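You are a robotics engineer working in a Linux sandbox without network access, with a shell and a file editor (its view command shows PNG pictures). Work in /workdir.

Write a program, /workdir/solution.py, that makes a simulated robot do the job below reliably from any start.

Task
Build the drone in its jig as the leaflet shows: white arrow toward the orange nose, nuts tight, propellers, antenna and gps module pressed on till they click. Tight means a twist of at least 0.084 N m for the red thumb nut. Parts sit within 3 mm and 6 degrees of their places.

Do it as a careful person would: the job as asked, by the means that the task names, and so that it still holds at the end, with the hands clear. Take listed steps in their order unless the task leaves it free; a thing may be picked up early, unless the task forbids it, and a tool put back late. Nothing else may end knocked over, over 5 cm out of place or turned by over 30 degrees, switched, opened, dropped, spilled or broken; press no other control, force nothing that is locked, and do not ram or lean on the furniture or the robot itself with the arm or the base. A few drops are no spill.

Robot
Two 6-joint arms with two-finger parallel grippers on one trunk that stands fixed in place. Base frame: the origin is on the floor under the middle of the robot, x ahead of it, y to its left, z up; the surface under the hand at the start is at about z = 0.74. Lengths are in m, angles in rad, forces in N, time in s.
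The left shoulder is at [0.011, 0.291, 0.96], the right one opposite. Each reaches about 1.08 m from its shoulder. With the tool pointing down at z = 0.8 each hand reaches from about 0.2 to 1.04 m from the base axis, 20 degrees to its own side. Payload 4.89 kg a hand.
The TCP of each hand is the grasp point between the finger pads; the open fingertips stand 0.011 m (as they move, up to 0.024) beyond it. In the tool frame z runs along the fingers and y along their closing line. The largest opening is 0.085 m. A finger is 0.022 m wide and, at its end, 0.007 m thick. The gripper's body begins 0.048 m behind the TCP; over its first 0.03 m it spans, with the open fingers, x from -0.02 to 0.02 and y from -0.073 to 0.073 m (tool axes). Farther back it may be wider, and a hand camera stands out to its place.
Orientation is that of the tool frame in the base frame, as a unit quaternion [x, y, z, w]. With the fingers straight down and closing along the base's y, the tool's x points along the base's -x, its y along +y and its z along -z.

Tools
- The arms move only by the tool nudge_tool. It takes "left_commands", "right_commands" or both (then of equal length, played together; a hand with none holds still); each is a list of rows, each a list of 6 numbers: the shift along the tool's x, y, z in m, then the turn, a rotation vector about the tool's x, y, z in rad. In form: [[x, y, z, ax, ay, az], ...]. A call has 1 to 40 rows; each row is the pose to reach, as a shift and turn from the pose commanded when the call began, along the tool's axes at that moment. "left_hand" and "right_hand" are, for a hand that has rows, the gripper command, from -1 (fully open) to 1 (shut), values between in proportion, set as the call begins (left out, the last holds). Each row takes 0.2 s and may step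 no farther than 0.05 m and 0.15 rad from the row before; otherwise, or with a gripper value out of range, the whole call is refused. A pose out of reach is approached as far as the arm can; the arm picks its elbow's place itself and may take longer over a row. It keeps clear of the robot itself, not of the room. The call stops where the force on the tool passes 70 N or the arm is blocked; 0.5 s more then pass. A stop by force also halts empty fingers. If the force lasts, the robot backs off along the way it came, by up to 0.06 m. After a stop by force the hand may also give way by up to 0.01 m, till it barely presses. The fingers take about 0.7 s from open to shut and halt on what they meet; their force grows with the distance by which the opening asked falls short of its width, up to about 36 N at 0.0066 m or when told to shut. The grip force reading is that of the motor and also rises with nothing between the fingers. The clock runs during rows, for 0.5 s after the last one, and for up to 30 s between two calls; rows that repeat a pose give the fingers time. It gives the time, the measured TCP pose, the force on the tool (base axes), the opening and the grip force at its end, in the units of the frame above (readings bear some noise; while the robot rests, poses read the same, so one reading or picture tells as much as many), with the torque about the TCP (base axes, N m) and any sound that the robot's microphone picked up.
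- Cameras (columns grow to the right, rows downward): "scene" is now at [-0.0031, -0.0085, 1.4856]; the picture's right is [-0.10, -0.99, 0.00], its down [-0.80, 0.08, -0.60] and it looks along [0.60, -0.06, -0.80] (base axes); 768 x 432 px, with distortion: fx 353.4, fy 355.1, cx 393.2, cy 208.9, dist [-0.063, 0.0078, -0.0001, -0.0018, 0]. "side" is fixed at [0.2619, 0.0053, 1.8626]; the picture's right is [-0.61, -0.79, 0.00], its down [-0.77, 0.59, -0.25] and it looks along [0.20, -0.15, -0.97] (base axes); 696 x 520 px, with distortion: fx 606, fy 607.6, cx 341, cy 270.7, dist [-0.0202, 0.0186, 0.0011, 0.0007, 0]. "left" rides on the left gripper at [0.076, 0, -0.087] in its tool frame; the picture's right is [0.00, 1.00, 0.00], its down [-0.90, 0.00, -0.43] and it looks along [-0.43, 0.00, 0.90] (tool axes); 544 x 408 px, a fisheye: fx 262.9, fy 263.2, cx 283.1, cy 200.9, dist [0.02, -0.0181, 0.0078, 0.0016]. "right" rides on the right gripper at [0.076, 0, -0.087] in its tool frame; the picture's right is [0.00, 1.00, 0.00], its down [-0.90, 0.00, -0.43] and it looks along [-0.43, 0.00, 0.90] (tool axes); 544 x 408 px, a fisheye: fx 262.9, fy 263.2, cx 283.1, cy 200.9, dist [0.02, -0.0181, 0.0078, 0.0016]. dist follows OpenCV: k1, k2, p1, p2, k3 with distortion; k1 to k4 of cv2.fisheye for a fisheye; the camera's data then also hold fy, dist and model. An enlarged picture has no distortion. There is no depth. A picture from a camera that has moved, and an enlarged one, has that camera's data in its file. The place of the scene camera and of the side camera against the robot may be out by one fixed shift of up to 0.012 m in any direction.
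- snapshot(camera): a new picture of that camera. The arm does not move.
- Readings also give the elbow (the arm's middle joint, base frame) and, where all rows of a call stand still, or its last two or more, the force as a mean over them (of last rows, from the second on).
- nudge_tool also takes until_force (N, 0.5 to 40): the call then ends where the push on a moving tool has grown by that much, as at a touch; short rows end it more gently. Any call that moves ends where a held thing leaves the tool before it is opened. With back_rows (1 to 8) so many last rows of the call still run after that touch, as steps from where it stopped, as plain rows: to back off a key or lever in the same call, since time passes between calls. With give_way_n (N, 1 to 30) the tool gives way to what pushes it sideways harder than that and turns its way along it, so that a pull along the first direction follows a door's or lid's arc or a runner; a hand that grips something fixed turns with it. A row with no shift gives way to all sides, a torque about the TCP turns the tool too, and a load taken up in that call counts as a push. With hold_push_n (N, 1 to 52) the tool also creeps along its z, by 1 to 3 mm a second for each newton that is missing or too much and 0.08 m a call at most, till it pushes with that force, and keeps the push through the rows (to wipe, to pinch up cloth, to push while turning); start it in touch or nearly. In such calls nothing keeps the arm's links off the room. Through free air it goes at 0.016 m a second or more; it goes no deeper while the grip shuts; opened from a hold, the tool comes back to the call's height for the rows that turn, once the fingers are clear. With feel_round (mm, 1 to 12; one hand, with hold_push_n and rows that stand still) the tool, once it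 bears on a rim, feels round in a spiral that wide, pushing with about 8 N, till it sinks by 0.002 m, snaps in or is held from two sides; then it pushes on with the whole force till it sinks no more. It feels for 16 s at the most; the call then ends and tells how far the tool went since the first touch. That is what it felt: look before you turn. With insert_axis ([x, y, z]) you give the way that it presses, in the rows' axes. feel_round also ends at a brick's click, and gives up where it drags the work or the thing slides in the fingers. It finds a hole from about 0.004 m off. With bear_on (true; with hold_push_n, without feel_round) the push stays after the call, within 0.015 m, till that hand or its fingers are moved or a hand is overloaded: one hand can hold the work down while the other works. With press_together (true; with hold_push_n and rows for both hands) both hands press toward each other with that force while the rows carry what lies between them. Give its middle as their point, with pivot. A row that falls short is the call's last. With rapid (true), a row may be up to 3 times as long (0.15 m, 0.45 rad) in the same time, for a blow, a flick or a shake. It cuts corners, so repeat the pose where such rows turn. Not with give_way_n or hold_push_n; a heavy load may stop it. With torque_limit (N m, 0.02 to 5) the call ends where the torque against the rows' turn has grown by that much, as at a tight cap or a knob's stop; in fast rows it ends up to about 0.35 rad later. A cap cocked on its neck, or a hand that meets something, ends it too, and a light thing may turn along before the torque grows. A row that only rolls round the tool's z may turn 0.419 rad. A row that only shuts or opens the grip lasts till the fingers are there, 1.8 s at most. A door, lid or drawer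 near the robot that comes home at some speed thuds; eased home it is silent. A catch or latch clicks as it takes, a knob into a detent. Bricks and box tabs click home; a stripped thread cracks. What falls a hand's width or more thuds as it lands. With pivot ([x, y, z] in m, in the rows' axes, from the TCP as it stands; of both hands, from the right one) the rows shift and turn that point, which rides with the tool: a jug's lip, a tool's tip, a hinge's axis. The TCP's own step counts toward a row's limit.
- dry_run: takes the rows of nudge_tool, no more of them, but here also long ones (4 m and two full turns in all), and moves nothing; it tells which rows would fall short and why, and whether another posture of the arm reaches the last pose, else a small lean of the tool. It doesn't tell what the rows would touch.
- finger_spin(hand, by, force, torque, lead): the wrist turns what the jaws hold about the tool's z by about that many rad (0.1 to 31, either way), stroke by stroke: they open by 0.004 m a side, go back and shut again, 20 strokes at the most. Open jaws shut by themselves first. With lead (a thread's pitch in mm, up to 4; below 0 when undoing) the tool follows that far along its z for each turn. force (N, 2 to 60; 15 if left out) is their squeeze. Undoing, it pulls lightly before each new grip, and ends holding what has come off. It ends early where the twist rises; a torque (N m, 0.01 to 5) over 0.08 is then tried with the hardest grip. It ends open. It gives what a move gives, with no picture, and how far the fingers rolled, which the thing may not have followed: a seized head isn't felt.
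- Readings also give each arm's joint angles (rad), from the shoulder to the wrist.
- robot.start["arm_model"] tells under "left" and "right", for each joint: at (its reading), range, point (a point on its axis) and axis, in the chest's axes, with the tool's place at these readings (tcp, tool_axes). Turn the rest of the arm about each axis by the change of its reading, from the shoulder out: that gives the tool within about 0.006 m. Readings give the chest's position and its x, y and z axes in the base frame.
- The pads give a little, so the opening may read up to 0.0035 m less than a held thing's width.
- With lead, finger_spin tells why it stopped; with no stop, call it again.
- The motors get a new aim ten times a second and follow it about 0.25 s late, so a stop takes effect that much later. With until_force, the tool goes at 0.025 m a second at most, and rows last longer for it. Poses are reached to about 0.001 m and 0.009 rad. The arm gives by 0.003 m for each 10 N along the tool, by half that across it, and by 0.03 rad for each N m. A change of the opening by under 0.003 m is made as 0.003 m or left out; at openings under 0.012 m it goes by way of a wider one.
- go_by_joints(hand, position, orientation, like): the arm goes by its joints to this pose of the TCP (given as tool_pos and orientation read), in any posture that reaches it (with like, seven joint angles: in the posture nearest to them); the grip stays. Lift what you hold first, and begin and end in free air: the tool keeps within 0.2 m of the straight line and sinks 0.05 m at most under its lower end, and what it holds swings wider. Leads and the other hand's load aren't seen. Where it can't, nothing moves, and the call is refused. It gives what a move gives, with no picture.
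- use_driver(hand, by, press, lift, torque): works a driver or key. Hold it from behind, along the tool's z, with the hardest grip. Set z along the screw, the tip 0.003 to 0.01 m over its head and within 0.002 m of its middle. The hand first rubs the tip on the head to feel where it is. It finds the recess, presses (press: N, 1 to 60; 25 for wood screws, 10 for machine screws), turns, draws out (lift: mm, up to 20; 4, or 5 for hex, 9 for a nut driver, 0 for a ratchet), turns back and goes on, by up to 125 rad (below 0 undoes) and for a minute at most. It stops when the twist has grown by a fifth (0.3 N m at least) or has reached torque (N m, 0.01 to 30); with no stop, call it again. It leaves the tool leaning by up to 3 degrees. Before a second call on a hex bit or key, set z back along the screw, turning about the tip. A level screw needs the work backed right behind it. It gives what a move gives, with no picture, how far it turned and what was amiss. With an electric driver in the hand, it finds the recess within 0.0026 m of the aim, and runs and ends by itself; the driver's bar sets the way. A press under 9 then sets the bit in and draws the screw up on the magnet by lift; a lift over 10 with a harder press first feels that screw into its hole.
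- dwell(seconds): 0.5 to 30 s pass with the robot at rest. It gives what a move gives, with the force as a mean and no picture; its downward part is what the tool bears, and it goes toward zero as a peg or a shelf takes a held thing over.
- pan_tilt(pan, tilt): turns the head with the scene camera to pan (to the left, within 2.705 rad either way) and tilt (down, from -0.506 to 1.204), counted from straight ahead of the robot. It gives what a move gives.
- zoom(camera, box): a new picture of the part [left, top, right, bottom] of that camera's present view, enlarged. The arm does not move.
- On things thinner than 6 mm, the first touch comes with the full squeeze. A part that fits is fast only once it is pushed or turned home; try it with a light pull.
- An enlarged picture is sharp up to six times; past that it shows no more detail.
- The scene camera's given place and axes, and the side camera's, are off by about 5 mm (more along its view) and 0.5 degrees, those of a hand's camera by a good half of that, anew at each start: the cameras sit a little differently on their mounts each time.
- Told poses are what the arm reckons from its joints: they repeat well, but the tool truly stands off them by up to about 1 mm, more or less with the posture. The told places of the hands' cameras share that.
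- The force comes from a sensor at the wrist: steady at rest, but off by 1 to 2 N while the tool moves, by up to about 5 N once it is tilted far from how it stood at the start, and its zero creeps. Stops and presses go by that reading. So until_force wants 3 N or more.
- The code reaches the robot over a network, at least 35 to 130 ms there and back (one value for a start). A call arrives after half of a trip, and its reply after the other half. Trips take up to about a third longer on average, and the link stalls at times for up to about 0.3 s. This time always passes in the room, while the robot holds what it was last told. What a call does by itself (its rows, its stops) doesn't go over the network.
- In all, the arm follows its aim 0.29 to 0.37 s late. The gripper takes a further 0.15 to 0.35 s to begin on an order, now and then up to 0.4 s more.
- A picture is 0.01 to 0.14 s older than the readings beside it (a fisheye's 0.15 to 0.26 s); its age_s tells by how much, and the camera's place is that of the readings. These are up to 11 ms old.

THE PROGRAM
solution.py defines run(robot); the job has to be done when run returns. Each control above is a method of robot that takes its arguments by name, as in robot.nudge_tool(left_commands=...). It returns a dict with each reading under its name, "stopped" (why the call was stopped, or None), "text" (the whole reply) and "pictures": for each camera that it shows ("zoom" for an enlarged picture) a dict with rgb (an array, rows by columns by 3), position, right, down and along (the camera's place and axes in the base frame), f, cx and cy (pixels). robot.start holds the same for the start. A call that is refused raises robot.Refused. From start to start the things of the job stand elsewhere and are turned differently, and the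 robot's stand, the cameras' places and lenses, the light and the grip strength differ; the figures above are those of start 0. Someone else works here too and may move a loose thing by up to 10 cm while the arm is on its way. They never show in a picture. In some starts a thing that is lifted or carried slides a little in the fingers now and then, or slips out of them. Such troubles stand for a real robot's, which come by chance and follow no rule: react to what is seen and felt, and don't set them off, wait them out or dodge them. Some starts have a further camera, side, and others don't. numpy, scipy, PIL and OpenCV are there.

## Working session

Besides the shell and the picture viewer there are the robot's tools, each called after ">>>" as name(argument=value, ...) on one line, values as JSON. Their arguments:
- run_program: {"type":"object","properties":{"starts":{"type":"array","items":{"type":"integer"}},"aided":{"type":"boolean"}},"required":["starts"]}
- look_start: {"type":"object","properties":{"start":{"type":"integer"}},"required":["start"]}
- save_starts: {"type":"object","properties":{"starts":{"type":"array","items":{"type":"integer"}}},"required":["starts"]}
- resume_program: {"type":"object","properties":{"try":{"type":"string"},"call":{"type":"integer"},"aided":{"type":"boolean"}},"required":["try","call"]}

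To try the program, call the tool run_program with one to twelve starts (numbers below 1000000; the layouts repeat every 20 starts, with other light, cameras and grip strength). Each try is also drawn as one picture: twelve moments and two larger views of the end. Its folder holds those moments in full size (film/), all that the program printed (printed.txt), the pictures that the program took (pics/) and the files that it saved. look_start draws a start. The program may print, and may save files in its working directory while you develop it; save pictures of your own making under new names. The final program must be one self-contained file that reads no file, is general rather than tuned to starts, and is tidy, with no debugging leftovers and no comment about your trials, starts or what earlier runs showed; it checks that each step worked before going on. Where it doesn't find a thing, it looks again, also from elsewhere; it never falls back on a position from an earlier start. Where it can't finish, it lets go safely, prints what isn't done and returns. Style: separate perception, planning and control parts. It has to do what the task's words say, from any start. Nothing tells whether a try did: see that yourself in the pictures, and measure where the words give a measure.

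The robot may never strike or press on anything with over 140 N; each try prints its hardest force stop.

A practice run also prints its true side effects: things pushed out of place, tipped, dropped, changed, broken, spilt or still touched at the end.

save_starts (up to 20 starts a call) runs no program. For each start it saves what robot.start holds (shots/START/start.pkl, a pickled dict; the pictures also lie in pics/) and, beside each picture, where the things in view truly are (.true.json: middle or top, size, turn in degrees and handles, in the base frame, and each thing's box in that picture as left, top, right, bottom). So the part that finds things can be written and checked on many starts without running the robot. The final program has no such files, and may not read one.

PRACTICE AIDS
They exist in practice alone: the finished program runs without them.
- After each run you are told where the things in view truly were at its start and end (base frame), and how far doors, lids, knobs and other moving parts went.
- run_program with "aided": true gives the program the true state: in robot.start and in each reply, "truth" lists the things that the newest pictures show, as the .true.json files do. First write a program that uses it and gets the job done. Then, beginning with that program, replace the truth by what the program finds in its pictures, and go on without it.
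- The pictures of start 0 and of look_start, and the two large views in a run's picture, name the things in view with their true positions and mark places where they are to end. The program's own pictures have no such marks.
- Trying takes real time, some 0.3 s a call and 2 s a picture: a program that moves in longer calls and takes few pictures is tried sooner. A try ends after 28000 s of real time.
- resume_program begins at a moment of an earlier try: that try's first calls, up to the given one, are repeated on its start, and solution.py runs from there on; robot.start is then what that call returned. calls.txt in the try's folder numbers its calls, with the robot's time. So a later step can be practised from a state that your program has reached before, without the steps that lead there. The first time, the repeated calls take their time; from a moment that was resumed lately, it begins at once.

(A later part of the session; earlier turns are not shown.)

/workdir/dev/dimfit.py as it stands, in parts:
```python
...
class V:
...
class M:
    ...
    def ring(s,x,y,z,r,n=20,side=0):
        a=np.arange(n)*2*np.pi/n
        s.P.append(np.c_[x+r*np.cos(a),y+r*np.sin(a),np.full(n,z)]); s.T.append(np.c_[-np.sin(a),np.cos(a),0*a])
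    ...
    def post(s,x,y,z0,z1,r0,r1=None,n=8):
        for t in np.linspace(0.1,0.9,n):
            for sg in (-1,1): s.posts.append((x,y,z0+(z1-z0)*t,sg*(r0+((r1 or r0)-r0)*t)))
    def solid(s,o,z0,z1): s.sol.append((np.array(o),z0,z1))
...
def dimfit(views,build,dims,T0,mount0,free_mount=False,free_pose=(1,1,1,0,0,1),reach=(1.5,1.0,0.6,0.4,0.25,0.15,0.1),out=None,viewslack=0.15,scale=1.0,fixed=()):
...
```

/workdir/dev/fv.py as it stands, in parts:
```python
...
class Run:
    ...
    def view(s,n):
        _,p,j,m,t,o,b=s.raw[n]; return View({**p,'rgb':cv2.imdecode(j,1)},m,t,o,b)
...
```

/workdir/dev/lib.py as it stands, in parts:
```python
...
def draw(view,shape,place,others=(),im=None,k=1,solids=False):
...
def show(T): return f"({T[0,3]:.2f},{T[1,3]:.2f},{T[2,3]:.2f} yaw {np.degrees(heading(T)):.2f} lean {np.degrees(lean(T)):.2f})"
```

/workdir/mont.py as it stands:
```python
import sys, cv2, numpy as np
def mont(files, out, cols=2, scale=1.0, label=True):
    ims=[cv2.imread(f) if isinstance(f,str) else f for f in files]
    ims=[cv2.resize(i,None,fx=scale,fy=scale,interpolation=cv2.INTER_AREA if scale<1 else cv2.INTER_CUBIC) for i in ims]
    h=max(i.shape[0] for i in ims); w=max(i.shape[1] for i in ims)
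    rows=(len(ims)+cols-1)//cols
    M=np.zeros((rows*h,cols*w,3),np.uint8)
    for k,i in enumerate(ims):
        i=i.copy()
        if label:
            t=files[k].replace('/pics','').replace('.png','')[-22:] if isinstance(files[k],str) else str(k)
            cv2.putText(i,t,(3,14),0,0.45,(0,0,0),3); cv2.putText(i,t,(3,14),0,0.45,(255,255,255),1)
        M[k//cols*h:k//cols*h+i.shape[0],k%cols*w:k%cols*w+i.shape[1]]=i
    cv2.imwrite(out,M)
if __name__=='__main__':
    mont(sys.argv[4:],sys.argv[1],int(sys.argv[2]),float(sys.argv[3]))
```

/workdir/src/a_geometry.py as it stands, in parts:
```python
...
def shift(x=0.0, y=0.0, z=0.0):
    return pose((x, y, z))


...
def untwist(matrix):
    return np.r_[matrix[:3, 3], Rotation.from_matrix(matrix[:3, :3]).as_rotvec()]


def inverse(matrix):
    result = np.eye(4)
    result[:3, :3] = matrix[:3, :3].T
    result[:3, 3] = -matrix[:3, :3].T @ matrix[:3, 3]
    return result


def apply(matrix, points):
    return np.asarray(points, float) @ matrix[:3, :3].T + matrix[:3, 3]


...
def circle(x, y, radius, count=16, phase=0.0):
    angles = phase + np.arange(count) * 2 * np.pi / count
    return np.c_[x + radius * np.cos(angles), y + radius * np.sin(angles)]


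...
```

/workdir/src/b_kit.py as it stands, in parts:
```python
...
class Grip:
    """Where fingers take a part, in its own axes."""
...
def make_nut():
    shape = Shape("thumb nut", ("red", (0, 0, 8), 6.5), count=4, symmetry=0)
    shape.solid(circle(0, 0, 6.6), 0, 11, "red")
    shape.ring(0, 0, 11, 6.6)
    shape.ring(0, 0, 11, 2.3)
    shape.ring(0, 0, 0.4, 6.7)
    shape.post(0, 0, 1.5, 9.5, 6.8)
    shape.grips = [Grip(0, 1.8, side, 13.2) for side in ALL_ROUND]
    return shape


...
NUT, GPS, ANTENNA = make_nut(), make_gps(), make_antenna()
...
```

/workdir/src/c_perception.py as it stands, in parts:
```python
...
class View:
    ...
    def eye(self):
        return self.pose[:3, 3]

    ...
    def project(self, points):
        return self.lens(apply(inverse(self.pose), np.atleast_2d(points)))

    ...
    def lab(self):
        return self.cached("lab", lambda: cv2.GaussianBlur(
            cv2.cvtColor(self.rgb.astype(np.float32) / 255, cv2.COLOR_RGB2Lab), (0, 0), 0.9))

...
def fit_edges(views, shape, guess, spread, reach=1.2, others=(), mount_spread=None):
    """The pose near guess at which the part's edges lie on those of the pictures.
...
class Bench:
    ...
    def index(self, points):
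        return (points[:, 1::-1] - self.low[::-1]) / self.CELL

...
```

View /tmp/a.png

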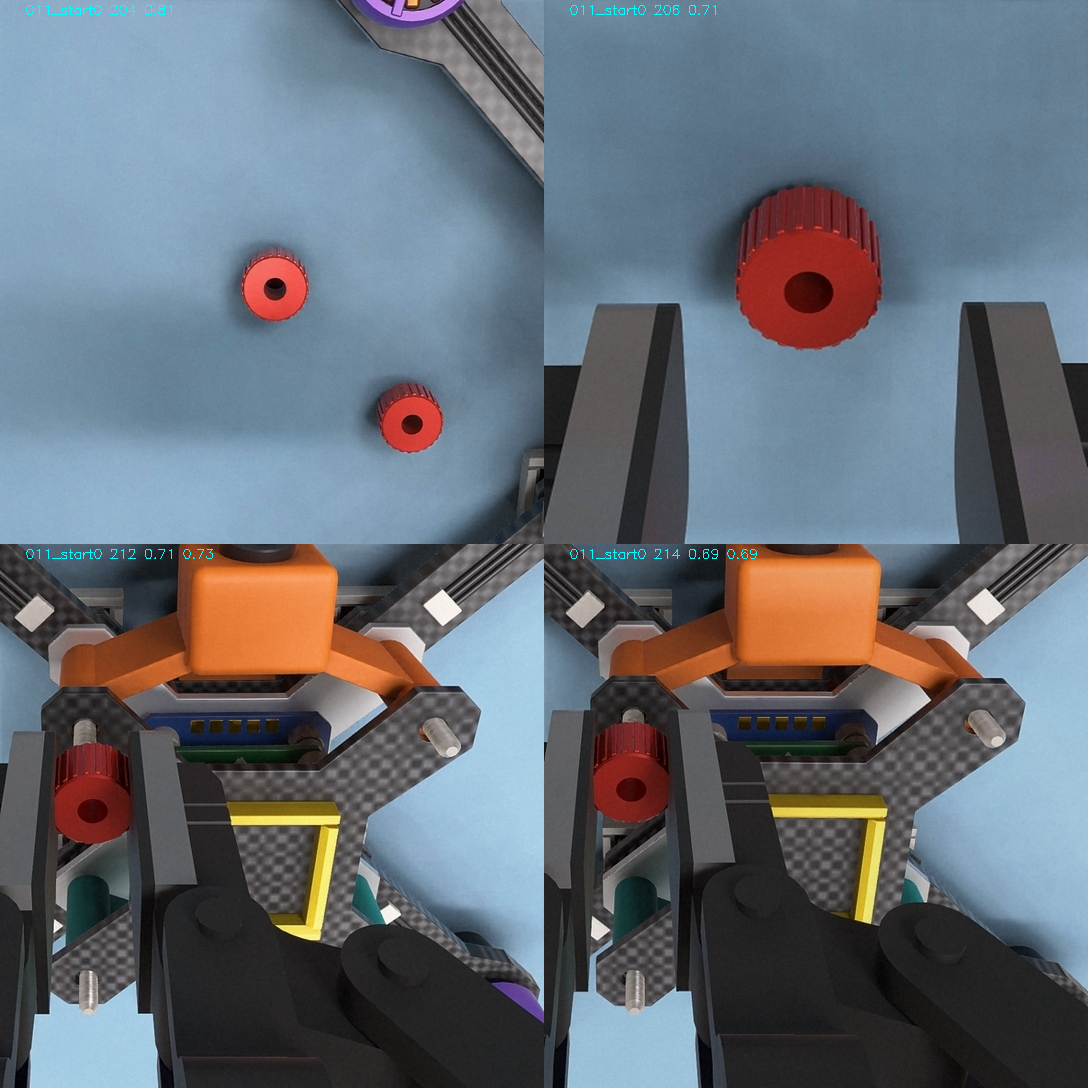

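```bash
cd /workdir/dev; cat dimfit.py; cat d5.py | head -40
```

```text
# development tool: fit part dimensions + camera mount to multi-view pictures
import sys, pickle
sys.path.insert(0,'/workdir/src'); sys.path.insert(0,'/workdir')
from a_geometry import *
from mont import mont
class V:
    def __init__(s,p):
        s.rgb=p['rgb']; s.f=p['f']; s.c=np.array([p['cx'],p['cy']])
        s.told=np.eye(4); R=np.array([p['right'],p['down'],p['along']]).T
        u,_,vt=np.linalg.svd(R); s.told[:3,:3]=u@vt; s.told[:3,3]=p['position']*1000
        lab=cv2.cvtColor(s.rgb.astype(np.float32)/255,cv2.COLOR_RGB2Lab)
        s.lab=cv2.GaussianBlur(lab,(0,0),0.8)
    def proj(s,mount,P):
        q=apply(inverse(s.told@mount),P); return q[:,:2]/q[:,2:]*s.f+s.c
class M:
    def __init__(s): s.P=[];s.T=[];s.posts=[];s.sol=[];s.side=[]
    def ring(s,x,y,z,r,n=20,side=0):
        a=np.arange(n)*2*np.pi/n
        s.P.append(np.c_[x+r*np.cos(a),y+r*np.sin(a),np.full(n,z)]); s.T.append(np.c_[-np.sin(a),np.cos(a),0*a])
    def line(s,p,q,n=6,m=0.12):
        p,q=np.array(p,float),np.array(q,float); t=np.linspace(m,1-m,n)[:,None]
        s.P.append(p+(q-p)*t); s.T.append(np.tile((q-p)/np.linalg.norm(q-p),(n,1)))
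    def poly(s,o,z,n=6,closed=True):
        o=at_height(o,z)
        for i in range(len(o)-(0 if closed else 1)): s.line(o[i],o[(i+1)%len(o)],n)
    def post(s,x,y,z0,z1,r0,r1=None,n=8):
        for t in np.linspace(0.1,0.9,n):
            for sg in (-1,1): s.posts.append((x,y,z0+(z1-z0)*t,sg*(r0+((r1 or r0)-r0)*t)))
    def solid(s,o,z0,z1): s.sol.append((np.array(o),z0,z1))
    def samples(s,eye):
        P=list(s.P);T=list(s.T)
        if s.posts:
            q=np.array(s.posts); d=eye[:2]-q[:,:2]; D=np.linalg.norm(d,axis=1)[:,None]; d=d/D
            r=q[:,3:]; k=np.clip(np.abs(r)/D,0,1)
            P.append(np.c_[q[:,:2]+r*np.sqrt(1-k*k)*np.c_[-d[:,1],d[:,0]]+np.abs(r)*k*d,q[:,2]]); T.append(np.tile([0,0,1.],(len(q),1)))
        return np.vstack(P),np.vstack(T)
    def visible(s,P,eye):
        vis=np.ones(len(P),bool); d=eye-P
        for o,z0,z1 in s.sol:
            c=o.mean(0); oo=c+(o-c)*(1-0.25/np.linalg.norm(o-c,axis=1)[:,None])
            t0=np.maximum((z0+0.1-P[:,2])/d[:,2],0.002); t1=(z1-0.1-P[:,2])/d[:,2]
            vis&=~((t1>t0)&crosses(oo,P[:,:2]+d[:,:2]*t0[:,None],P[:,:2]+d[:,:2]*t1[:,None]))
        return vis
def dimfit(views,build,dims,T0,mount0,free_mount=False,free_pose=(1,1,1,0,0,1),reach=(1.5,1.0,0.6,0.4,0.25,0.15,0.1),out=None,viewslack=0.15,scale=1.0,fixed=()):
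    K=list(dims); nv=len(views)
    x0=np.r_[np.zeros(12),[dims[k] for k in K],np.zeros(3*nv)]
    sig=np.r_[np.array([5,5,5,.2,.2,.2])*np.maximum(free_pose,1e-6),np.array([3,3,3,.006,.006,.006])*(1 if free_mount else 1e-6),[1e-5 if k in fixed else 1.0 for k in K],np.full(3*nv,viewslack)]
    def model(x):
        m=M(); build(m,type('D',(),dict(zip(K,x[12:12+len(K)])))); return m
    def trace(x,full=False):
        m=model(x); o=[]
        for i,v in enumerate(views):
            T=shift(*x[12+len(K)+3*i:15+len(K)+3*i])@T0@twist(x[:6]); mo=mount0@twist(x[6:12])
            eye=apply(inverse(T),(v.told@mo)[:3,3]); P,Tn=m.samples(eye); uv=v.proj(mo,apply(T,P))
            if full:
                t=v.proj(mo,apply(T,P+0.1*Tn))-uv; ln=np.linalg.norm(t,axis=1); t/=ln[:,None]
                k=v.f/np.linalg.norm(eye-P.mean(0))
                o.append((uv,np.c_[t[:,1],-t[:,0]],m.visible(P,eye)&(ln>0.02*k)&(uv>3).all(1)&(uv<np.array(v.rgb.shape[1::-1])-3).all(1),k))
            else: o.append(uv)
        return o
    x=x0.copy(); steps=np.where(sig<0.5,1e-4,1e-2)
    for rc in reach:
        tr=trace(x,True); C=[];W=[]
        for v,(uv,n,vis,k) in zip(views,tr):
            L=int(2.5*rc*k)+3; d=np.arange(-L-1,L+1.01,0.5); prof=0
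            for tt in (-1.5,0,1.5):
                g=(uv[:,None]+d[None,:,None]*n[:,None]+tt*np.c_[-n[:,1],n[:,0]][:,None]).astype(np.float32)
                prof=prof+cv2.remap(v.lab,g[...,0],g[...,1],cv2.INTER_LINEAR,borderMode=cv2.BORDER_REPLICATE)/3
            s=np.linalg.norm(prof[:,2:]-prof[:,:-2],axis=2); d=d[1:-1]
            a,b,c=s[:,:-2],s[:,1:-1],s[:,2:]; pk=(b>=a)&(b>c)&(b>1.0)
            sub=d[1:-1]+0.25*(a-c)/np.minimum(a-2*b+c,-1e-6)
            st=np.where(pk,b,0)*vis[:,None]; idx=np.argsort(-st,axis=1)[:,:5]
            C.append(np.take_along_axis(sub,idx,1)/k); W.append(np.minimum(np.take_along_axis(st,idx,1),8)**2)
        C=np.vstack(C);W=np.vstack(W); UV=np.vstack([t[0] for t in tr]); N=np.vstack([t[1]/t[3] for t in tr]); VIS=np.concatenate([t[2] for t in tr])
        J=np.zeros((len(UV),len(x)))
        for j in range(len(x)):
            if sig[j]<2e-5: continue
            y=x.copy(); y[j]+=steps[j]; J[:,j]=((np.vstack(trace(y))-UV)*N).sum(1)/steps[j]
        dx=np.zeros(len(x))
        for it in range(8):
            e=C-(J@dx)[:,None]; w=W*np.exp(-0.5*(e/rc)**2); w=w/(w.sum(1,keepdims=True)+3.0)
            ws=w.sum(1); tgt=(w*C).sum(1)/np.maximum(ws,1e-9)
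            A=(J.T*ws)@J/0.3**2+np.diag(1/sig**2)
            dx=np.linalg.solve(A,(J.T*ws)@tgt/0.3**2-(x-x0)/sig**2)
        x=x+dx
    sd=np.sqrt(np.diag(np.linalg.inv(A)))
    T=T0@twist(x[:6]); mo=mount0@twist(x[6:12])
    print('pose',untwist(T).round(3),'support %.2f'%(ws[VIS].mean()))
    if free_mount: print('mount',repr(untwist(mo).round(5)))
    print(' '.join(f'{k}={x[12+i]:.2f}' +(f'(+-{sd[12+i]:.1f})' if sd[12+i]>0.2 else '') for i,k in enumerate(K)))
    print('view shifts',x[12+len(K):].reshape(-1,3).round(2).tolist())
    if out:
        ims=[];o=0
        for v,(uv,n,vis,k) in zip(views,trace(x,True)):
            im=cv2.resize(v.rgb[...,::-1],None,fx=2,fy=2,interpolation=cv2.INTER_CUBIC)
            for p,ok,w in zip(uv,vis,ws[o:o+len(uv)]):
                if ok: cv2.circle(im,tuple(((p*2+0.5)*16).astype(int)),24,(0,255,0) if w>0.5 else (0,0,255),-1,cv2.LINE_AA,4)
            o+=len(uv); lo=np.maximum(uv.min(0)*2-25,0).astype(int); hi=(uv.max(0)*2+25).astype(int)
            ims.append(im[lo[1]:hi[1],lo[0]:hi[0]])
        mont(ims,out,2,scale)
    return T,mo,dict(zip(K,x[12:]))
def ortho(v,mount,T,z,box,k=8,grid=5):
    xs=np.arange(box[0],box[1],1/k); ys=np.arange(box[3],box[2],-1/k); X,Y=np.meshgrid(xs,ys)
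    uv=v.proj(mount,apply(T,np.c_[X.ravel(),Y.ravel(),np.full(X.size,z)])).reshape(*X.shape,2).astype(np.float32)
    im=cv2.remap(v.rgb[...,::-1].copy(),uv[...,0],uv[...,1],cv2.INTER_CUBIC)
    for gx in range(int(np.ceil(box[0]/grid))*grid,int(box[1]),grid):
        for gy in range(int(np.ceil(box[2]/grid))*grid,int(box[3]),grid):
            cv2.circle(im,(int((gx-box[0])*k),int((box[3]-gy)*k)),2 if gx==0 or gy==0 else 1,(0,0,255) if gx%10==0 and gy%10==0 else (0,255,255),-1)
    return im
from lib import *
import dimfit as DF
mount=pickle.load(open('mount0.pkl','rb'))
L=pickle.load(open('/workdir/runs/004_start0/log.pkl','rb'))
class M2(DF.M):
    def __init__(s): super().__init__(); s.sh=Shape('x',(0,0,0))
    def samples(s,eye):
        P,T=super().samples(eye); P2,T2=s.sh.edges(eye); return np.vstack([P,P2]),np.vstack([T,T2])
DF.M=M2
def pod(m,d):
    for s in (-1,1):
        m.ring(0,s*31.82,24,5.16); m.ring(0,s*31.82,24,2.45); m.post(0,s*31.82,3,22,5.16); m.solid(circle(0,s*31.82,5.16),0,24)
        m.solid(np.array([(8, 11), (12, 12.5), (4.5, 29.5), (1.2, 27.5)]) * [1, s], 0, 20)
    r=d.r
    for x in (d.x0+r,d.x1-r):
        for z in (d.z0+r,d.z1-r): m.sh.rod((x,-9,z),(x,9,z),r)
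    for y in (-d.h+r,d.h-r):
        for z in (d.z0+r,d.z1-r): m.sh.rod((12,y,z),(25,y,z),r)
        m.sh.rod((d.x1-r,y,4),(d.x1-r,y,19),r)
    m.solid(rectangle(d.x0+.5,d.x1-.5,-d.h+.5,d.h-.5),.5,d.z1-.5)
    c=circle(0,0,1,30); ax=np.array([np.cos(d.t/10),0,np.sin(d.t/10)]); up=np.array([-ax[2],0,ax[0]])
    m.P.append(np.array([d.lx,0,d.lz])+d.lr*(c[:,:1]*[0,1,0]+c[:,1:]*up)); m.T.append(-c[:,1:]*[0,1,0]+c[:,:1]*up)
    m.sh.rod(np.array([d.lx,0,d.lz])-4*ax,np.array([d.lx,0,d.lz])-ax,d.lr)
DF.dimfit([DF.V(e[1]) for e in L if e[0]=='pod'],pod,dict(x0=7.8,x1=28.8,z1=24,z0=0,h=13,r=2,lx=33.36,lz=15.2,lr=6.88,t=3),shift(632.8,-297.36,750.43)@spin(np.pi),mount,out='/tmp/a.png',scale=0.6,fixed=("r",),reach=(0.6,0.4,0.25,0.15,0.1))
```

```bash
cd /workdir/dev; cat > dfr.py <<'E'
from fv import *
import dimfit as DF
class V2(DF.V):
    def __init__(s,v):
        s.rgb=v.rgb; s.f=v.focal[0]; s.c=v.centre; s.told=v.pose; s.lab=v.lab()
def dfit(R,ns,build,dims,T,**k): return DF.dimfit([V2(R.view(n)) for n in ns],build,dims,T,np.eye(4),out='/tmp/a.png',**k)
E
cat > d6.py <<'E'
from dfr import *
def nut(m,d):
    m.ring(0,0,11,d.rt,36); m.ring(0,0,11,d.ri,20); m.ring(0,0,d.zb,d.rb,36); m.post(0,0,4,10,d.rp); m.solid(circle(0,0,6.4),3.3,11)
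R=Run('011')
dfit(R,[204,206],nut,dict(rt=6.6,ri=2.3,zb=3,rb=6.7,rp=6.7),shift(578.3,-218.2,749.6),free_pose=(1,1,1,0,0,0),fixed=(),reach=(0.6,0.4,0.25,0.15,0.1),scale=1.3)
mount=pickle.load(open('mount0.pkl','rb'))
L=pickle.load(open('/workdir/runs/004_start0/log.pkl','rb'))
print(sorted(set(e[0] for e in L)))
vs=[DF.V(e[1]) for e in L if e[0]=='nut']
ims=[v.rgb[...,::-1] for v in vs]
mont(ims,'/tmp/b.png',4,0.6)
E
python3 d6.py
```

```text
pose [ 578.183 -218.257  748.884    0.       0.       0.   ] support 0.85
rt=6.76 ri=2.31 zb=2.63(+-0.3) rb=6.82 rp=6.84
view shifts [[0.01, 0.22, -0.0], [-0.01, -0.22, 0.0]]
['ant', 'arm', 'clamp', 'esc', 'fc', 'gps', 'jig', 'nut', 'pod', 'prop', 'tail', 'top']
```

View /tmp/b.png

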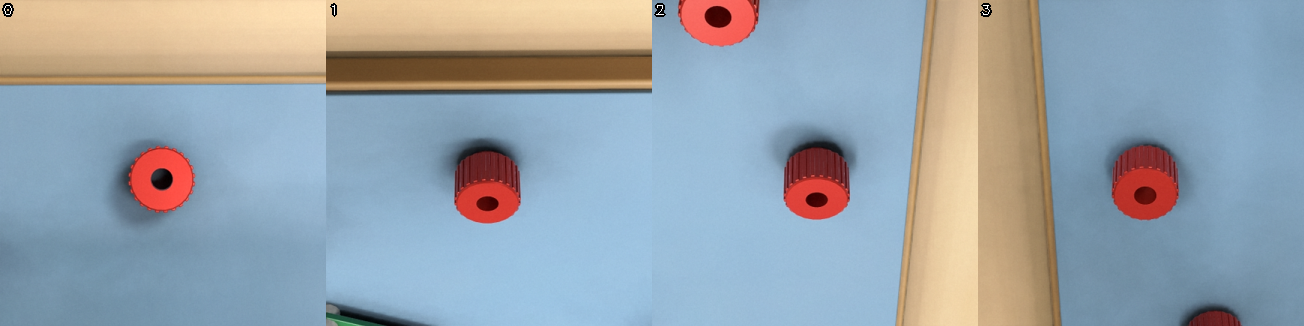

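View /tmp/a.png

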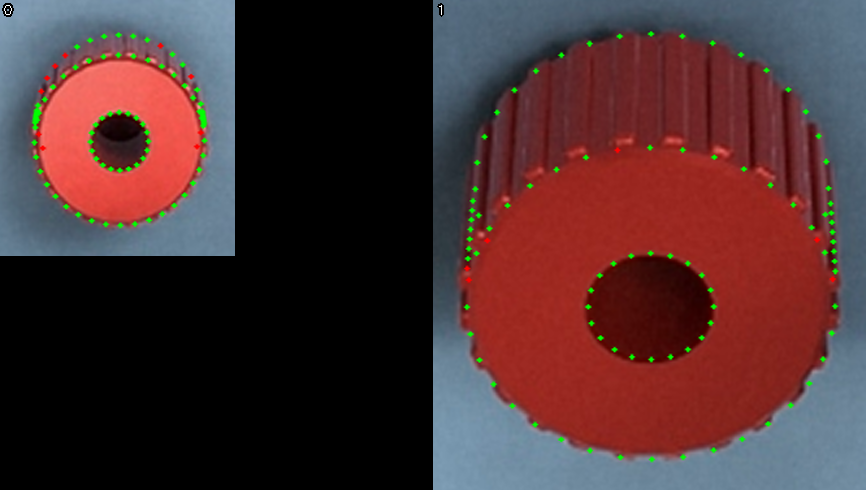

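```bash
cd /workdir/dev; cat > d6.py <<'E'
from dfr import *
def nut(m,d):
    m.ring(0,0,11,d.rt,36); m.ring(0,0,11,d.ri,20); m.ring(0,0,d.zb,d.rb,36); m.post(0,0,4,10,d.rp); m.solid(circle(0,0,6.4),3.3,11)
mount=pickle.load(open('mount0.pkl','rb'))
L=pickle.load(open('/workdir/runs/004_start0/log.pkl','rb'))
vs=[DF.V(e[1]) for e in L if e[0]=='nut']
DF.dimfit(vs,nut,dict(rt=6.6,ri=2.3,zb=3,rb=6.7,rp=6.7),shift(443,-323,750),mount,free_pose=(1,1,1,0,0,0),reach=(1.5,1,0.6,0.4,0.25,0.15,0.1))
E
python3 d6.py; cd ..; awk '/=== thumb/{p=1} p' runs/010_start0/log.txt | grep -v 'locate' | cut -c1-260 | head -40; echo; awk '/=== thumb/{p=1} p' runs/011_start0/log.txt | grep -v 'locate' | cut -c1-200 | sed -n 10,32p
```

```text
pose [ 442.973 -322.454  750.608    0.       0.       0.   ] support 0.86
rt=6.64 ri=2.30 zb=2.47 rb=6.74 rp=6.98
view shifts [[0.05, 0.06, 0.01], [-0.01, -0.01, -0.01], [-0.09, -0.02, -0.02], [0.05, -0.04, 0.02]]
[202] === thumb nut right at (579.7,-218.5,750.0 y0.0 l0.0) cost 3.2 cpu 1 real 123
[203] t292 r follow<travel r6  -> (615.5,-218.5,865.7 y-179.7 l0.3) F[0.1, 0.6, -0.4] w52.8 
[205] t294 r follow<travel r6 {'right_hand': 0.454} -> (570.2,-218.9,799.8 y179.8 l11.9) F[-0.9, 0.7, 0.6] w23.4 
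[206]    fit pick<do thumb nut v[204, 206] (580.4,-218.1,749.3 y-0.0 l11.7) s0.79/138 d(0.03 0.05 -2.26 | 0.0 0.1 -0.0)
[207] t295 r follow<pick r3  -> (572.2,-220.0,787.3 y-179.7 l11.4) F[-1.1, 0.0, 0.8] w23.4 
[208] t296 r advance<pick r3 {'until_force': 6} -> (575.5,-218.3,775.4 y-179.7 l11.4) F[-0.6, 0.1, 0.9] w23.4 
[209] t298 r set_fingers<pick r1 {'right_hand': 1.0} -> (575.4,-218.3,775.5 y-179.7 l11.4) F[-1.0, 0.2, 0.6] w12.3 
[210] t299 r follow<pick r3  -> (575.2,-218.4,796.8 y-179.7 l11.4) F[-1.1, 0.5, 0.7] w12.3 
[210]    plan Grip(x=0, tips=1.8, side=3.141592653589793, width=13.2, cost=0.0, lift=2.0) lift 0.0 cost 3.7
[211] t302 r follow<travel r8  -> (563.7,-151.3,836.2 y179.3 l0.5) F[0.1, 0.1, 0.4] w12.3 
[212]    fit line_up<set_in thumb nut v[212] (564.5,-150.6,809.4 y-0.7 l1.8) s0.64/56 d(0.75 0.57 -0.19 | 0.2 2.1 -0.0)
[212]    fit line_up<set_in base plate v[212] (594.8,-119.7,750.0 y179.5 l0.1) s0.74/428 d(-0.03 0.29 -0.03 | 0.1 -0.1 -0.3)
[213] t303 r follow<line_up r3  -> (561.2,-151.5,836.9 y179.9 l1.9) F[-0.4, 0.2, 0.2] w12.3 
[214]    fit line_up<set_in thumb nut v[214] (563.1,-150.5,809.6 y-0.2 l0.8) s0.54/57 d(0.41 0.69 -0.45 | 0.7 0.4 -0.0)
[214]    fit line_up<set_in base plate v[214] (594.9,-119.6,749.9 y179.5 l0.1) s0.73/425 d(-0.13 0.20 -0.13 | 0.0 -0.1 -0.3)
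[215] t304 r follow<line_up r3  -> (560.8,-152.1,835.8 y179.4 l2.4) F[-0.2, -0.3, 0.1] w12.3 
[216] t307 r advance<set_in r6 {'until_force': 4} -> (561.3,-152.2,831.1 y179.4 l2.5) F[0.0, -0.3, 0.8] w12.3 STOP row 6 (right hand): touch
[218] t370 r set_in<do r0 {'by': 18, 'force': 20, 'torque': 0.11, 'lead': 1.0} -> (562.1,-152.2,830.1 y48.3 l2.4) F[-0.1, 0.1, 0.8] w19.6 
[218]    TEXT fingers rolled: 17.994 / strokes: 7
[219]    fit set_in<do thumb nut v[219] (562.7,-153.5,796.5 y-131.6 l4.7) s0.54/72 d(-0.06 -1.40 -6.28 | 0.9 -0.4 0.0)
[220] t432 r set_in<do r0 {'by': 18, 'force': 20, 'torque': 0.11, 'lead': 1.0} -> (561.8,-151.7,829.3 y48.1 l2.1) F[-0.2, -0.3, 0.6] w19.6 
[220]    TEXT fingers rolled: 15.708 / strokes: 6
[221]    fit set_in<do thumb nut v[221] (562.4,-152.9,795.0 y-131.9 l4.3) s0.62/73 d(-0.05 -1.36 -6.99 | 0.6 -0.4 0.0)
[222] t483 r set_in<do r0 {'by': 18, 'force': 20, 'torque': 0.11, 'lead': 1.0} -> (562.1,-151.8,828.6 y-168.1 l2.3) F[-0.3, 0.4, 0.4] w19.6 STOP the twist at the wrist rose to the torque asked for
[222]    TEXT fingers rolled: 6.667 / strokes: 5 / stopped: the twist at the wrist rose to the torque asked for
[223]    fit set_in<do thumb nut v[223] (563.5,-151.5,794.3 y11.8 l1.0) s0.79/73 d(-0.02 -0.26 -6.98 | 0.3 -0.3 0.0)
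[224] t495 r set_in<do r0 {'by': 18, 'force': 20, 'torque': 0.11, 'lead': 1.0} -> (562.2,-151.8,828.6 y-171.5 l2.3) F[-0.1, 0.0, 0.6] w19.6 STOP the twist at the wrist rose to the torque asked for
[224]    TEXT fingers rolled: 0.017 / strokes: 2 / stopped: the twist at the wrist rose to the torque asked for
[225]    fit set_in<do thumb nut v[225] (563.7,-151.6,794.8 y8.4 l1.0) s0.81/73 d(-0.03 -0.32 -6.51 | 0.3 -0.2 0.0)
[225] END cpu 2 real 717

[212]    fit line_up<set_in thumb nut v[212] (564.4,-150.0,808.4 y-0.2 l4.0) s0.71/56 d(2.16 0.62 -0.67 | 0.9 -4.0 0.0)
[212]    fit line_up<set_in base plate v[212] (594.7,-119.7,750.0 y179.5 l0.1) s0.73/425 d(0.09 0.31 0.02 | 0.1 -0.0 -0.3)
[213] t303 r follow<line_up r3  -> (563.3,-151.7,836.8 y179.7 l4.0) F[0.2, 0.0, 0.0] w12.3 
[214]    fit line_up<set_in thumb nut v[214] (563.5,-151.7,808.4 y-0.2 l0.8) s0.69/55 d(0.71 -0.14 -0.95 | 0.5 -0.7 -0.0)
[214]    fit line_up<set_in base plate v[214] (595.1,-120.0,750.0 y179.5 l0.1) s0.69/396 d(-0.33 0.55 0.04 | 0.1 -0.0 -0.3)
[215] t304 r follow<line_up r3  -> (563.3,-151.8,837.9 y179.3 l4.7) F[-0.3, 0.0, 0.3] w12.3 
[216] t306 r advance<set_in r6 {'until_force': 4} -> (563.4,-151.6,831.1 y179.3 l4.7) F[0.3, 0.2, 0.3] w12.3 
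[217] t309 r roll<screw_on r7 {'hold_push_n': 3} -> (563.0,-151.0,830.3 y33.4 l5.0) F[-1.0, 0.5, 3.5] w12.3 
[218] t310 r set_fingers<screw_on r1 {'right_hand': 0.506} -> (563.0,-150.9,829.2 y33.9 l5.0) F[0.1, -0.2, 0.6] w21.7 
[219] t313 r roll<screw_on r14  -> (562.7,-151.0,829.4 y-4.5 l4.8) F[0.4, 0.4, 0.6] w21.7 
[220] t314 r set_fingers<screw_on r1 {'right_hand': 0.741} -> (562.8,-151.0,829.4 y-4.5 l4.8) F[-0.1, 0.1, 0.9] w13.3 
[221] t318 r roll<screw_on r14 {'torque_limit': 0.05} -> (562.4,-151.4,827.8 y33.6 l5.2) F[-0.2, -0.2, 0.6] w12.3 
[221] [0.02, 0.02, -0.01] 5.7 2.6887837993602126
[222] t320 r set_fingers<screw_on r1 {'right_hand': 0.506} -> (562.4,-151.5,827.8 y33.6 l4.9) F[0.1, 0.0, 0.3] w21.3 
[223] t323 r roll<screw_on r14  -> (562.7,-151.4,827.9 y-4.6 l5.0) F[-0.5, -0.1, 0.0] w21.3 
[224] t324 r set_fingers<screw_on r1 {'right_hand': 0.741} -> (562.8,-151.3,827.9 y-4.6 l5.0) F[0.3, 0.1, 0.3] w11.2 
[225] t328 r roll<screw_on r14 {'torque_limit': 0.05} -> (562.8,-151.2,827.3 y33.3 l4.9) F[0.0, -0.1, 0.5] w11.2 
[225] [0.01, -0.01, 0.0] 0.1 2.1696123685787327
[226] t329 r set_fingers<screw_on r1 {'right_hand': 0.506} -> (562.8,-151.1,827.3 y33.9 l4.9) F[0.2, 0.0, 0.5] w21.3 
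[227] t333 r roll<screw_on r14  -> (562.6,-151.0,827.3 y-4.5 l4.9) F[0.3, 0.0, 0.2] w21.3 
[228] t334 r set_fingers<screw_on r1 {'right_hand': 0.741} -> (562.7,-150.9,827.4 y-4.5 l4.9) F[0.0, -0.1, 0.4] w11.2 
[229] t338 r roll<screw_on r14 {'torque_limit': 0.05} -> (563.1,-151.1,826.9 y33.4 l5.0) F[0.0, -0.1, 0.3] w11.2 
[229] [0.02, -0.01, 0.0] 0.0 1.7761966034518757
```

```bash
cd /workdir; python3 - <<'E'
import re
s=open('src/b_kit.py').read()
old=s[s.index('    shape.solid(circle(0, 0, 6.6), 0, 11, "red")'):s.index('    shape.grips = [Grip(0, 1.8, side, 13.2)')]
new='''    shape.solid(circle(0, 0, 4, 8), 0, 2.5, "red")
    shape.solid(circle(0, 0, 6.6), 2.5, 11, "red")
    shape.ring(0, 0, 11, 6.66)
    shape.ring(0, 0, 11, 2.3)
    shape.ring(0, 0, 2.5, 6.76)
    shape.post(0, 0, 4, 10, 6.88)
'''
s=s.replace(old,new); open('src/b_kit.py','w').write(s)
E
cd dev; cat > t4.py <<'E'
from fv import *
for r,ns in (('010',[212,214,219,221,223,225]),('011',[212,214])):
    R=Run(r); ims=[]
    for n in ns:
        f=[f for f in R.fits if f['n']==n and f['shape']=='thumb nut'][0]; v=R.view(n)
        res=[]
        for dz in (-3,0,3):
            g=shift(*f['pose'][:3,3])@shift(z=dz)
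            if n>216: g[:2,3]=(562.9,-151.4)
            res.append(fit_edges([v],NUT,g,(0.3 if n>216 else 1,3,0.03,1e-4),2.0))
        b=max(res,key=lambda f:f.support)
        print(r,n,show(b.pose),round(b.support,2),b.seen,'in tool',untwist(inverse(v.tool)@b.pose)[:3].round(2))
        im=draw(v,NUT,b.pose,k=1); c=v.project(apply(b.pose,(0,0,6)))[0].astype(int); h=100 if n<216 else 150
        ims.append(cv2.resize(im[max(c[1]-h,0):c[1]+h,max(c[0]-h,0):c[0]+h],(330,330)))
    if r=='010': mont(ims,'/tmp/a.png',3)
E
python3 t4.py
```

```text
010 212 (564.01,-150.63,807.90 yaw 0.09 lean 3.73) 0.61 57 in tool [-0.14  0.5  28.28]
010 214 (561.77,-150.74,809.03 yaw 0.06 lean 5.11) 0.6 55 in tool [ 0.32  0.99 27.83]
010 219 (562.84,-151.48,798.87 yaw 0.00 lean 0.33) 0.99 71 in tool [ 0.92 -1.21 31.17]
010 221 (562.57,-151.32,797.03 yaw 0.00 lean 0.41) 0.99 71 in tool [ 0.69 -0.86 32.23]
010 223 (562.77,-151.55,795.24 yaw -0.00 lean 0.24) 0.99 71 in tool [ 0.05  1.19 33.31]
010 225 (562.81,-151.54,795.84 yaw 0.00 lean 0.67) 0.97 70 in tool [ 0.14  1.21 32.71]
011 212 (562.84,-150.07,808.91 yaw 0.02 lean 1.52) 0.81 57 in tool [ 0.16  0.53 26.86]
011 214 (561.93,-151.57,809.51 yaw 0.03 lean 3.05) 0.79 53 in tool [-0.48  0.61 27.28]
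```

View /tmp/a.png

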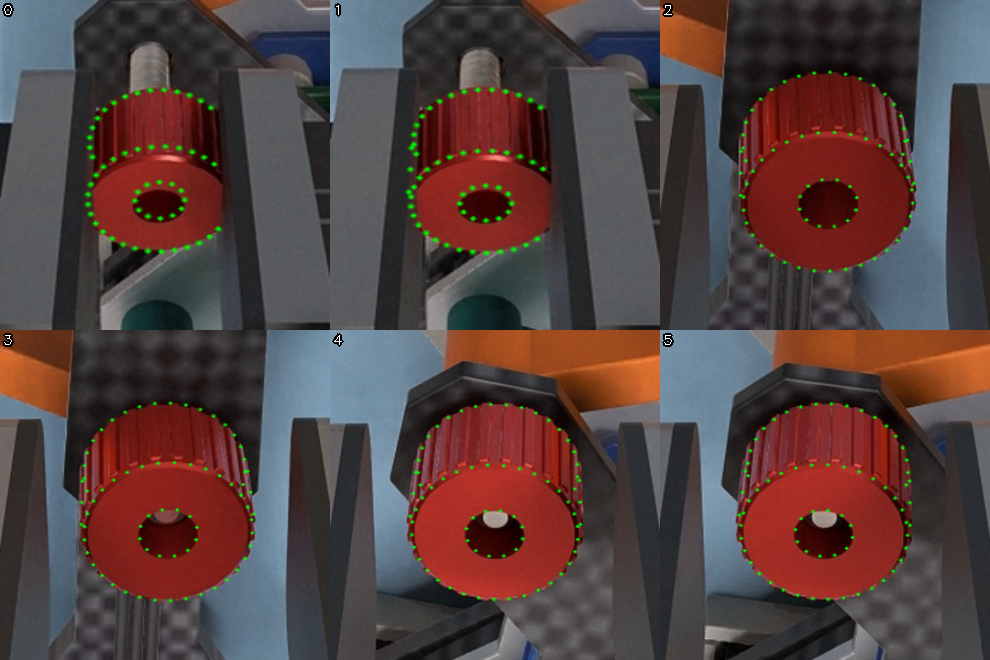

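```bash
cd /workdir; grep -n 'items\|calibrate' runs/008_start0/log.txt | cut -c1-400 | tail -22 | cut -c1-170; grep items runs/008_start0/log.txt | rev | cut -c1-90 | rev; grep -h 'fit set_in\|advance<set_in' runs/008_start0/log.txt runs/009_start0/log.txt runs/010_start0/log.txt | cut -c1-150 | head -50
```

```text
17:[16]    fit calibrate<calibrate base plate v[10] (594.6,-121.7,752.0 y-179.7 l0.0) s0.77/285 d(-0.18 -0.20 1.95 | -0.0 0.0 0.3)
18:[16]    fit calibrate<calibrate base plate v[12] (596.7,-119.6,752.8 y-179.9 l0.2) s0.87/329 d(1.17 0.01 2.85 | 0.2 -0.0 0.1)
19:[16]    fit calibrate<calibrate base plate v[14] (597.4,-119.2,750.7 y-179.6 l0.2) s0.81/189 d(-0.04 -0.05 0.66 | -0.2 -0.0 0.4)
20:[16]    fit calibrate<calibrate base plate v[16] (595.0,-116.6,752.1 y-179.6 l0.3) s0.77/283 d(-0.50 -0.36 2.14 | -0.1 0.2 0.4)
21:[16]    fit calibrate<calibrate base plate v[10, 12, 14, 16] (594.8,-119.4,751.0 y179.8 l0.2) s0.80/1088 d(-0.02 -0.03 0.02 | -0.0 0.0 -0.0)
32:[25]    fit calibrate<calibrate base plate v[19] (595.4,-119.2,754.2 y-179.7 l0.3) s0.70/283 d(0.26 -0.32 4.22 | 0.3 0.0 -0.9)
33:[25]    fit calibrate<calibrate base plate v[21] (594.9,-117.5,754.3 y-179.7 l0.2) s0.79/329 d(2.75 -0.02 4.27 | 0.0 0.2 0.5)
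34:[25]    fit calibrate<calibrate base plate v[23] (597.7,-117.4,753.4 y-179.7 l0.3) s0.79/204 d(0.25 -0.40 3.36 | -0.2 0.3 0.6)
35:[25]    fit calibrate<calibrate base plate v[25] (594.6,-116.4,754.0 y-179.6 l0.4) s0.73/283 d(0.14 0.51 4.04 | -0.4 0.1 0.6)
36:[25]    fit calibrate<calibrate base plate v[19, 21, 23, 25] (595.1,-117.9,750.3 y-179.9 l0.0) s0.75/1099 d(-0.00 -0.06 -0.02 | 0.0 0.0 0.1)
37:[25] items [('base ', 562, -119), ('motor', 726, -29), ('motor', 495, -157), ('motor', 526, -44), ('motor', 446, -1), ('top p', 710, -402), ('clamp', 711, -299), ('spe
[38] t57 r advance<set_in r6 {'until_force': 4} -> (648.4,-66.3,822.3 y-134.8 l0.5) F[-0.1, 0.1, 0.1] w14.0 
[39] t60 r advance<set_in r13 {'until_force': 8} -> (648.0,-66.1,785.6 y-134.8 l0.5) F[-0.7, 0.0, 0.2] w14.0 
[40] t62 r advance<set_in r4 {'until_force': 5} -> (648.2,-66.1,783.8 y-134.8 l0.3) F[-0.8, -0.3, 4.6] w14.0 
[43]    fit set_in<do motor arm v[43] (626.1,-87.0,762.3 y45.0 l0.3) s0.86/245 d(0.01 0.65 -0.64 | -0.1 -0.3 0.2)
[56] t82 r advance<set_in r6 {'until_force': 4} -> (649.1,-173.6,822.7 y134.9 l0.2) F[0.3, -0.2, 0.3] w14.0 
[57] t86 r advance<set_in r13 {'until_force': 8} -> (649.5,-173.4,785.7 y134.9 l0.2) F[-0.3, 0.5, 0.2] w14.0 
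[58] t87 r advance<set_in r4 {'until_force': 5} -> (649.6,-173.6,782.9 y135.0 l0.1) F[-0.7, -0.2, 3.7] w14.0 
[61]    fit set_in<do motor arm v[61] (627.6,-150.9,763.2 y-45.3 l0.2) s0.86/242 d(0.51 0.83 0.28 | -0.0 0.2 -0.3)
[75] t109 r advance<set_in r6 {'until_force': 4} -> (540.8,-66.3,824.2 y-44.1 l1.7) F[0.0, -0.2, 0.3] w14.0 
[76] t112 r advance<set_in r13 {'until_force': 8} -> (541.2,-66.1,787.3 y-44.1 l1.7) F[0.2, 0.3, 0.4] w14.0 
[77] t113 r advance<set_in r4 {'until_force': 5} -> (541.4,-66.0,785.7 y-44.1 l1.4) F[-0.6, -0.4, 4.3] w14.0 
[80]    fit set_in<do motor arm v[80] (562.2,-87.3,761.8 y135.5 l0.6) s0.75/245 d(0.41 0.65 -1.12 | 0.1 -0.6 0.6)
[93] t138 l advance<set_in r6 {'until_force': 4} -> (541.7,-174.7,824.2 y45.2 l0.3) F[0.2, -0.2, -0.6] w14.0 
[94] t142 l advance<set_in r13 {'until_force': 8} -> (541.1,-174.4,787.4 y45.2 l0.3) F[0.2, 0.1, 0.1] w14.0 
[95] t143 l advance<set_in r4 {'until_force': 5} -> (541.3,-174.7,784.7 y45.2 l0.4) F[-1.1, 0.7, 2.0] w14.0 
[98]    fit set_in<do motor arm v[98] (562.9,-151.2,762.8 y-134.6 l0.7) s0.73/246 d(-0.03 -0.47 -0.07 | 0.2 0.6 -0.1)
[112] t166 r advance<set_in r6 {'until_force': 4} -> (594.4,-119.6,820.4 y180.0 l1.8) F[-0.3, -0.1, 0.7] w45.8 
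[113] t168 r advance<set_in r11 {'until_force': 8} -> (594.9,-119.4,787.9 y180.0 l1.8) F[-0.3, -0.2, 0.4] w45.8 
[114] t170 r advance<set_in r4 {'until_force': 5} -> (594.9,-119.7,785.5 y180.0 l1.8) F[-0.1, 0.1, 1.4] w45.8 STOP stopped in row 4 (right hand): the 
[117]    fit set_in<do clamp plate v[117] (595.2,-119.3,767.6 y-0.4 l0.3) s0.86/194 d(0.81 0.10 -0.37 | 0.2 -0.3 -0.2)
[129] t189 r advance<set_in r6 {'until_force': 4} -> (593.7,-119.8,812.3 y179.8 l0.5) F[-0.1, 0.0, 0.5] w42.0 
[130] t191 r advance<set_in r6 {'until_force': 8} -> (594.1,-120.1,794.9 y179.8 l0.5) F[-0.1, 0.4, 0.5] w42.0 
[131] t192 r advance<set_in r3 {'until_force': 5} -> (594.3,-120.1,793.1 y179.8 l0.6) F[-0.6, -0.3, 3.3] w42.0 
[134]    fit set_in<do speed controller v[134] (594.6,-119.3,769.7 y180.0 l0.0) s0.93/184 d(-0.08 -0.20 -0.64 | -0.0 0.0 0.1)
[146] t213 r advance<set_in r6 {'until_force': 4} -> (593.7,-119.9,811.6 y-179.3 l0.5) F[-0.2, 0.1, 0.4] w38.1 
[147] t214 r advance<set_in r3 {'until_force': 8} -> (594.4,-120.0,805.6 y-179.3 l0.5) F[-0.5, 0.2, 0.5] w38.1 
[148] t216 r advance<set_in r4 {'until_force': 5} -> (594.2,-119.8,802.3 y-179.3 l0.6) F[-0.9, -0.2, 3.2] w38.1 
[151]    fit set_in<do flight controller v[151] (595.1,-119.2,779.2 y179.9 l0.1) s0.97/178 d(-0.72 -0.22 -0.21 | -0.0 0.1 -0.1)
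[163] t236 r advance<set_in r6 {'until_force': 4} -> (652.6,-120.3,833.9 y179.7 l0.3) F[0.1, -0.2, 0.4] w24.1 
[164] t238 r advance<set_in r11 {'until_force': 8} -> (652.6,-120.2,804.3 y179.7 l0.4) F[-0.1, -0.1, 0.8] w24.1 
[165] t240 r advance<set_in r4 {'until_force': 5} -> (652.6,-120.1,801.1 y179.7 l0.3) F[-0.5, 0.1, 2.9] w24.1 
[168]    fit set_in<do tail mount v[168] (626.8,-119.3,770.5 y-0.1 l1.4) s0.96/125 d(-0.07 -0.08 -0.06 | -0.0 1.5 -0.1)
[180] t259 r advance<set_in r6 {'until_force': 4} -> (538.3,-120.2,833.9 y179.3 l0.7) F[0.0, -0.2, 0.4] w25.9 
[181] t262 r advance<set_in r10 {'until_force': 8} -> (537.9,-120.1,804.3 y179.3 l0.7) F[-0.3, 0.0, 0.6] w25.9 
[182] t264 r advance<set_in r4 {'until_force': 5} -> (537.7,-120.2,801.1 y179.2 l0.7) F[-0.8, 0.4, 4.0] w25.9 
[185]    fit set_in<do camera pod v[185] (563.0,-119.7,770.2 y179.8 l2.2) s0.84/89 d(-0.20 0.23 -0.29 | 0.2 2.2 0.0)
[199] t285 r advance<set_in r6 {'until_force': 4} -> (596.7,-119.0,821.7 y-179.5 l1.7) F[-1.1, 0.4, 1.4] w45.8 STOP row 6 (right hand): touch
[197] t284 r advance<set_in r6 {'until_force': 4} -> (596.5,-120.1,820.4 y179.8 l0.5) F[-0.1, 0.4, 0.4] w45.8 
[198] t285 r advance<set_in r3 {'until_force': 8} -> (596.3,-120.2,814.0 y179.8 l0.5) F[-0.2, 0.3, 0.7] w45.8 
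[199] t287 r advance<set_in r4 {'until_force': 5} -> (596.3,-120.1,812.2 y179.8 l0.5) F[-0.6, 0.2, 1.2] w45.8 STOP row 4 (right hand): touch
[202]    fit set_in<do top plate v[202] (595.0,-119.7,794.4 y-0.7 l0.1) s0.90/229 d(0.26 -0.19 -0.07 | 0.1 0.2 -0.0)
[216] t307 r advance<set_in r6 {'until_force': 4} -> (561.3,-152.2,831.1 y179.4 l2.5) F[0.0, -0.3, 0.8] w12.3 STOP row 6 (right hand): touch
[219]    fit set_in<do thumb nut v[219] (562.7,-153.5,796.5 y-131.6 l4.7) s0.54/72 d(-0.06 -1.40 -6.28 | 0.9 -0.4 0.0)
[221]    fit set_in<do thumb nut v[221] (562.4,-152.9,795.0 y-131.9 l4.3) s0.62/73 d(-0.05 -1.36 -6.99 | 0.6 -0.4 0.0)
[223]    fit set_in<do thumb nut v[223] (563.5,-151.5,794.3 y11.8 l1.0) s0.79/73 d(-0.02 -0.26 -6.98 | 0.3 -0.3 0.0)
[225]    fit set_in<do thumb nut v[225] (563.7,-151.6,794.8 y8.4 l1.0) s0.81/73 d(-0.03 -0.32 -6.51 | 0.3 -0.2 0.0)bash: rev: command not found
bash: rev: command not found
```

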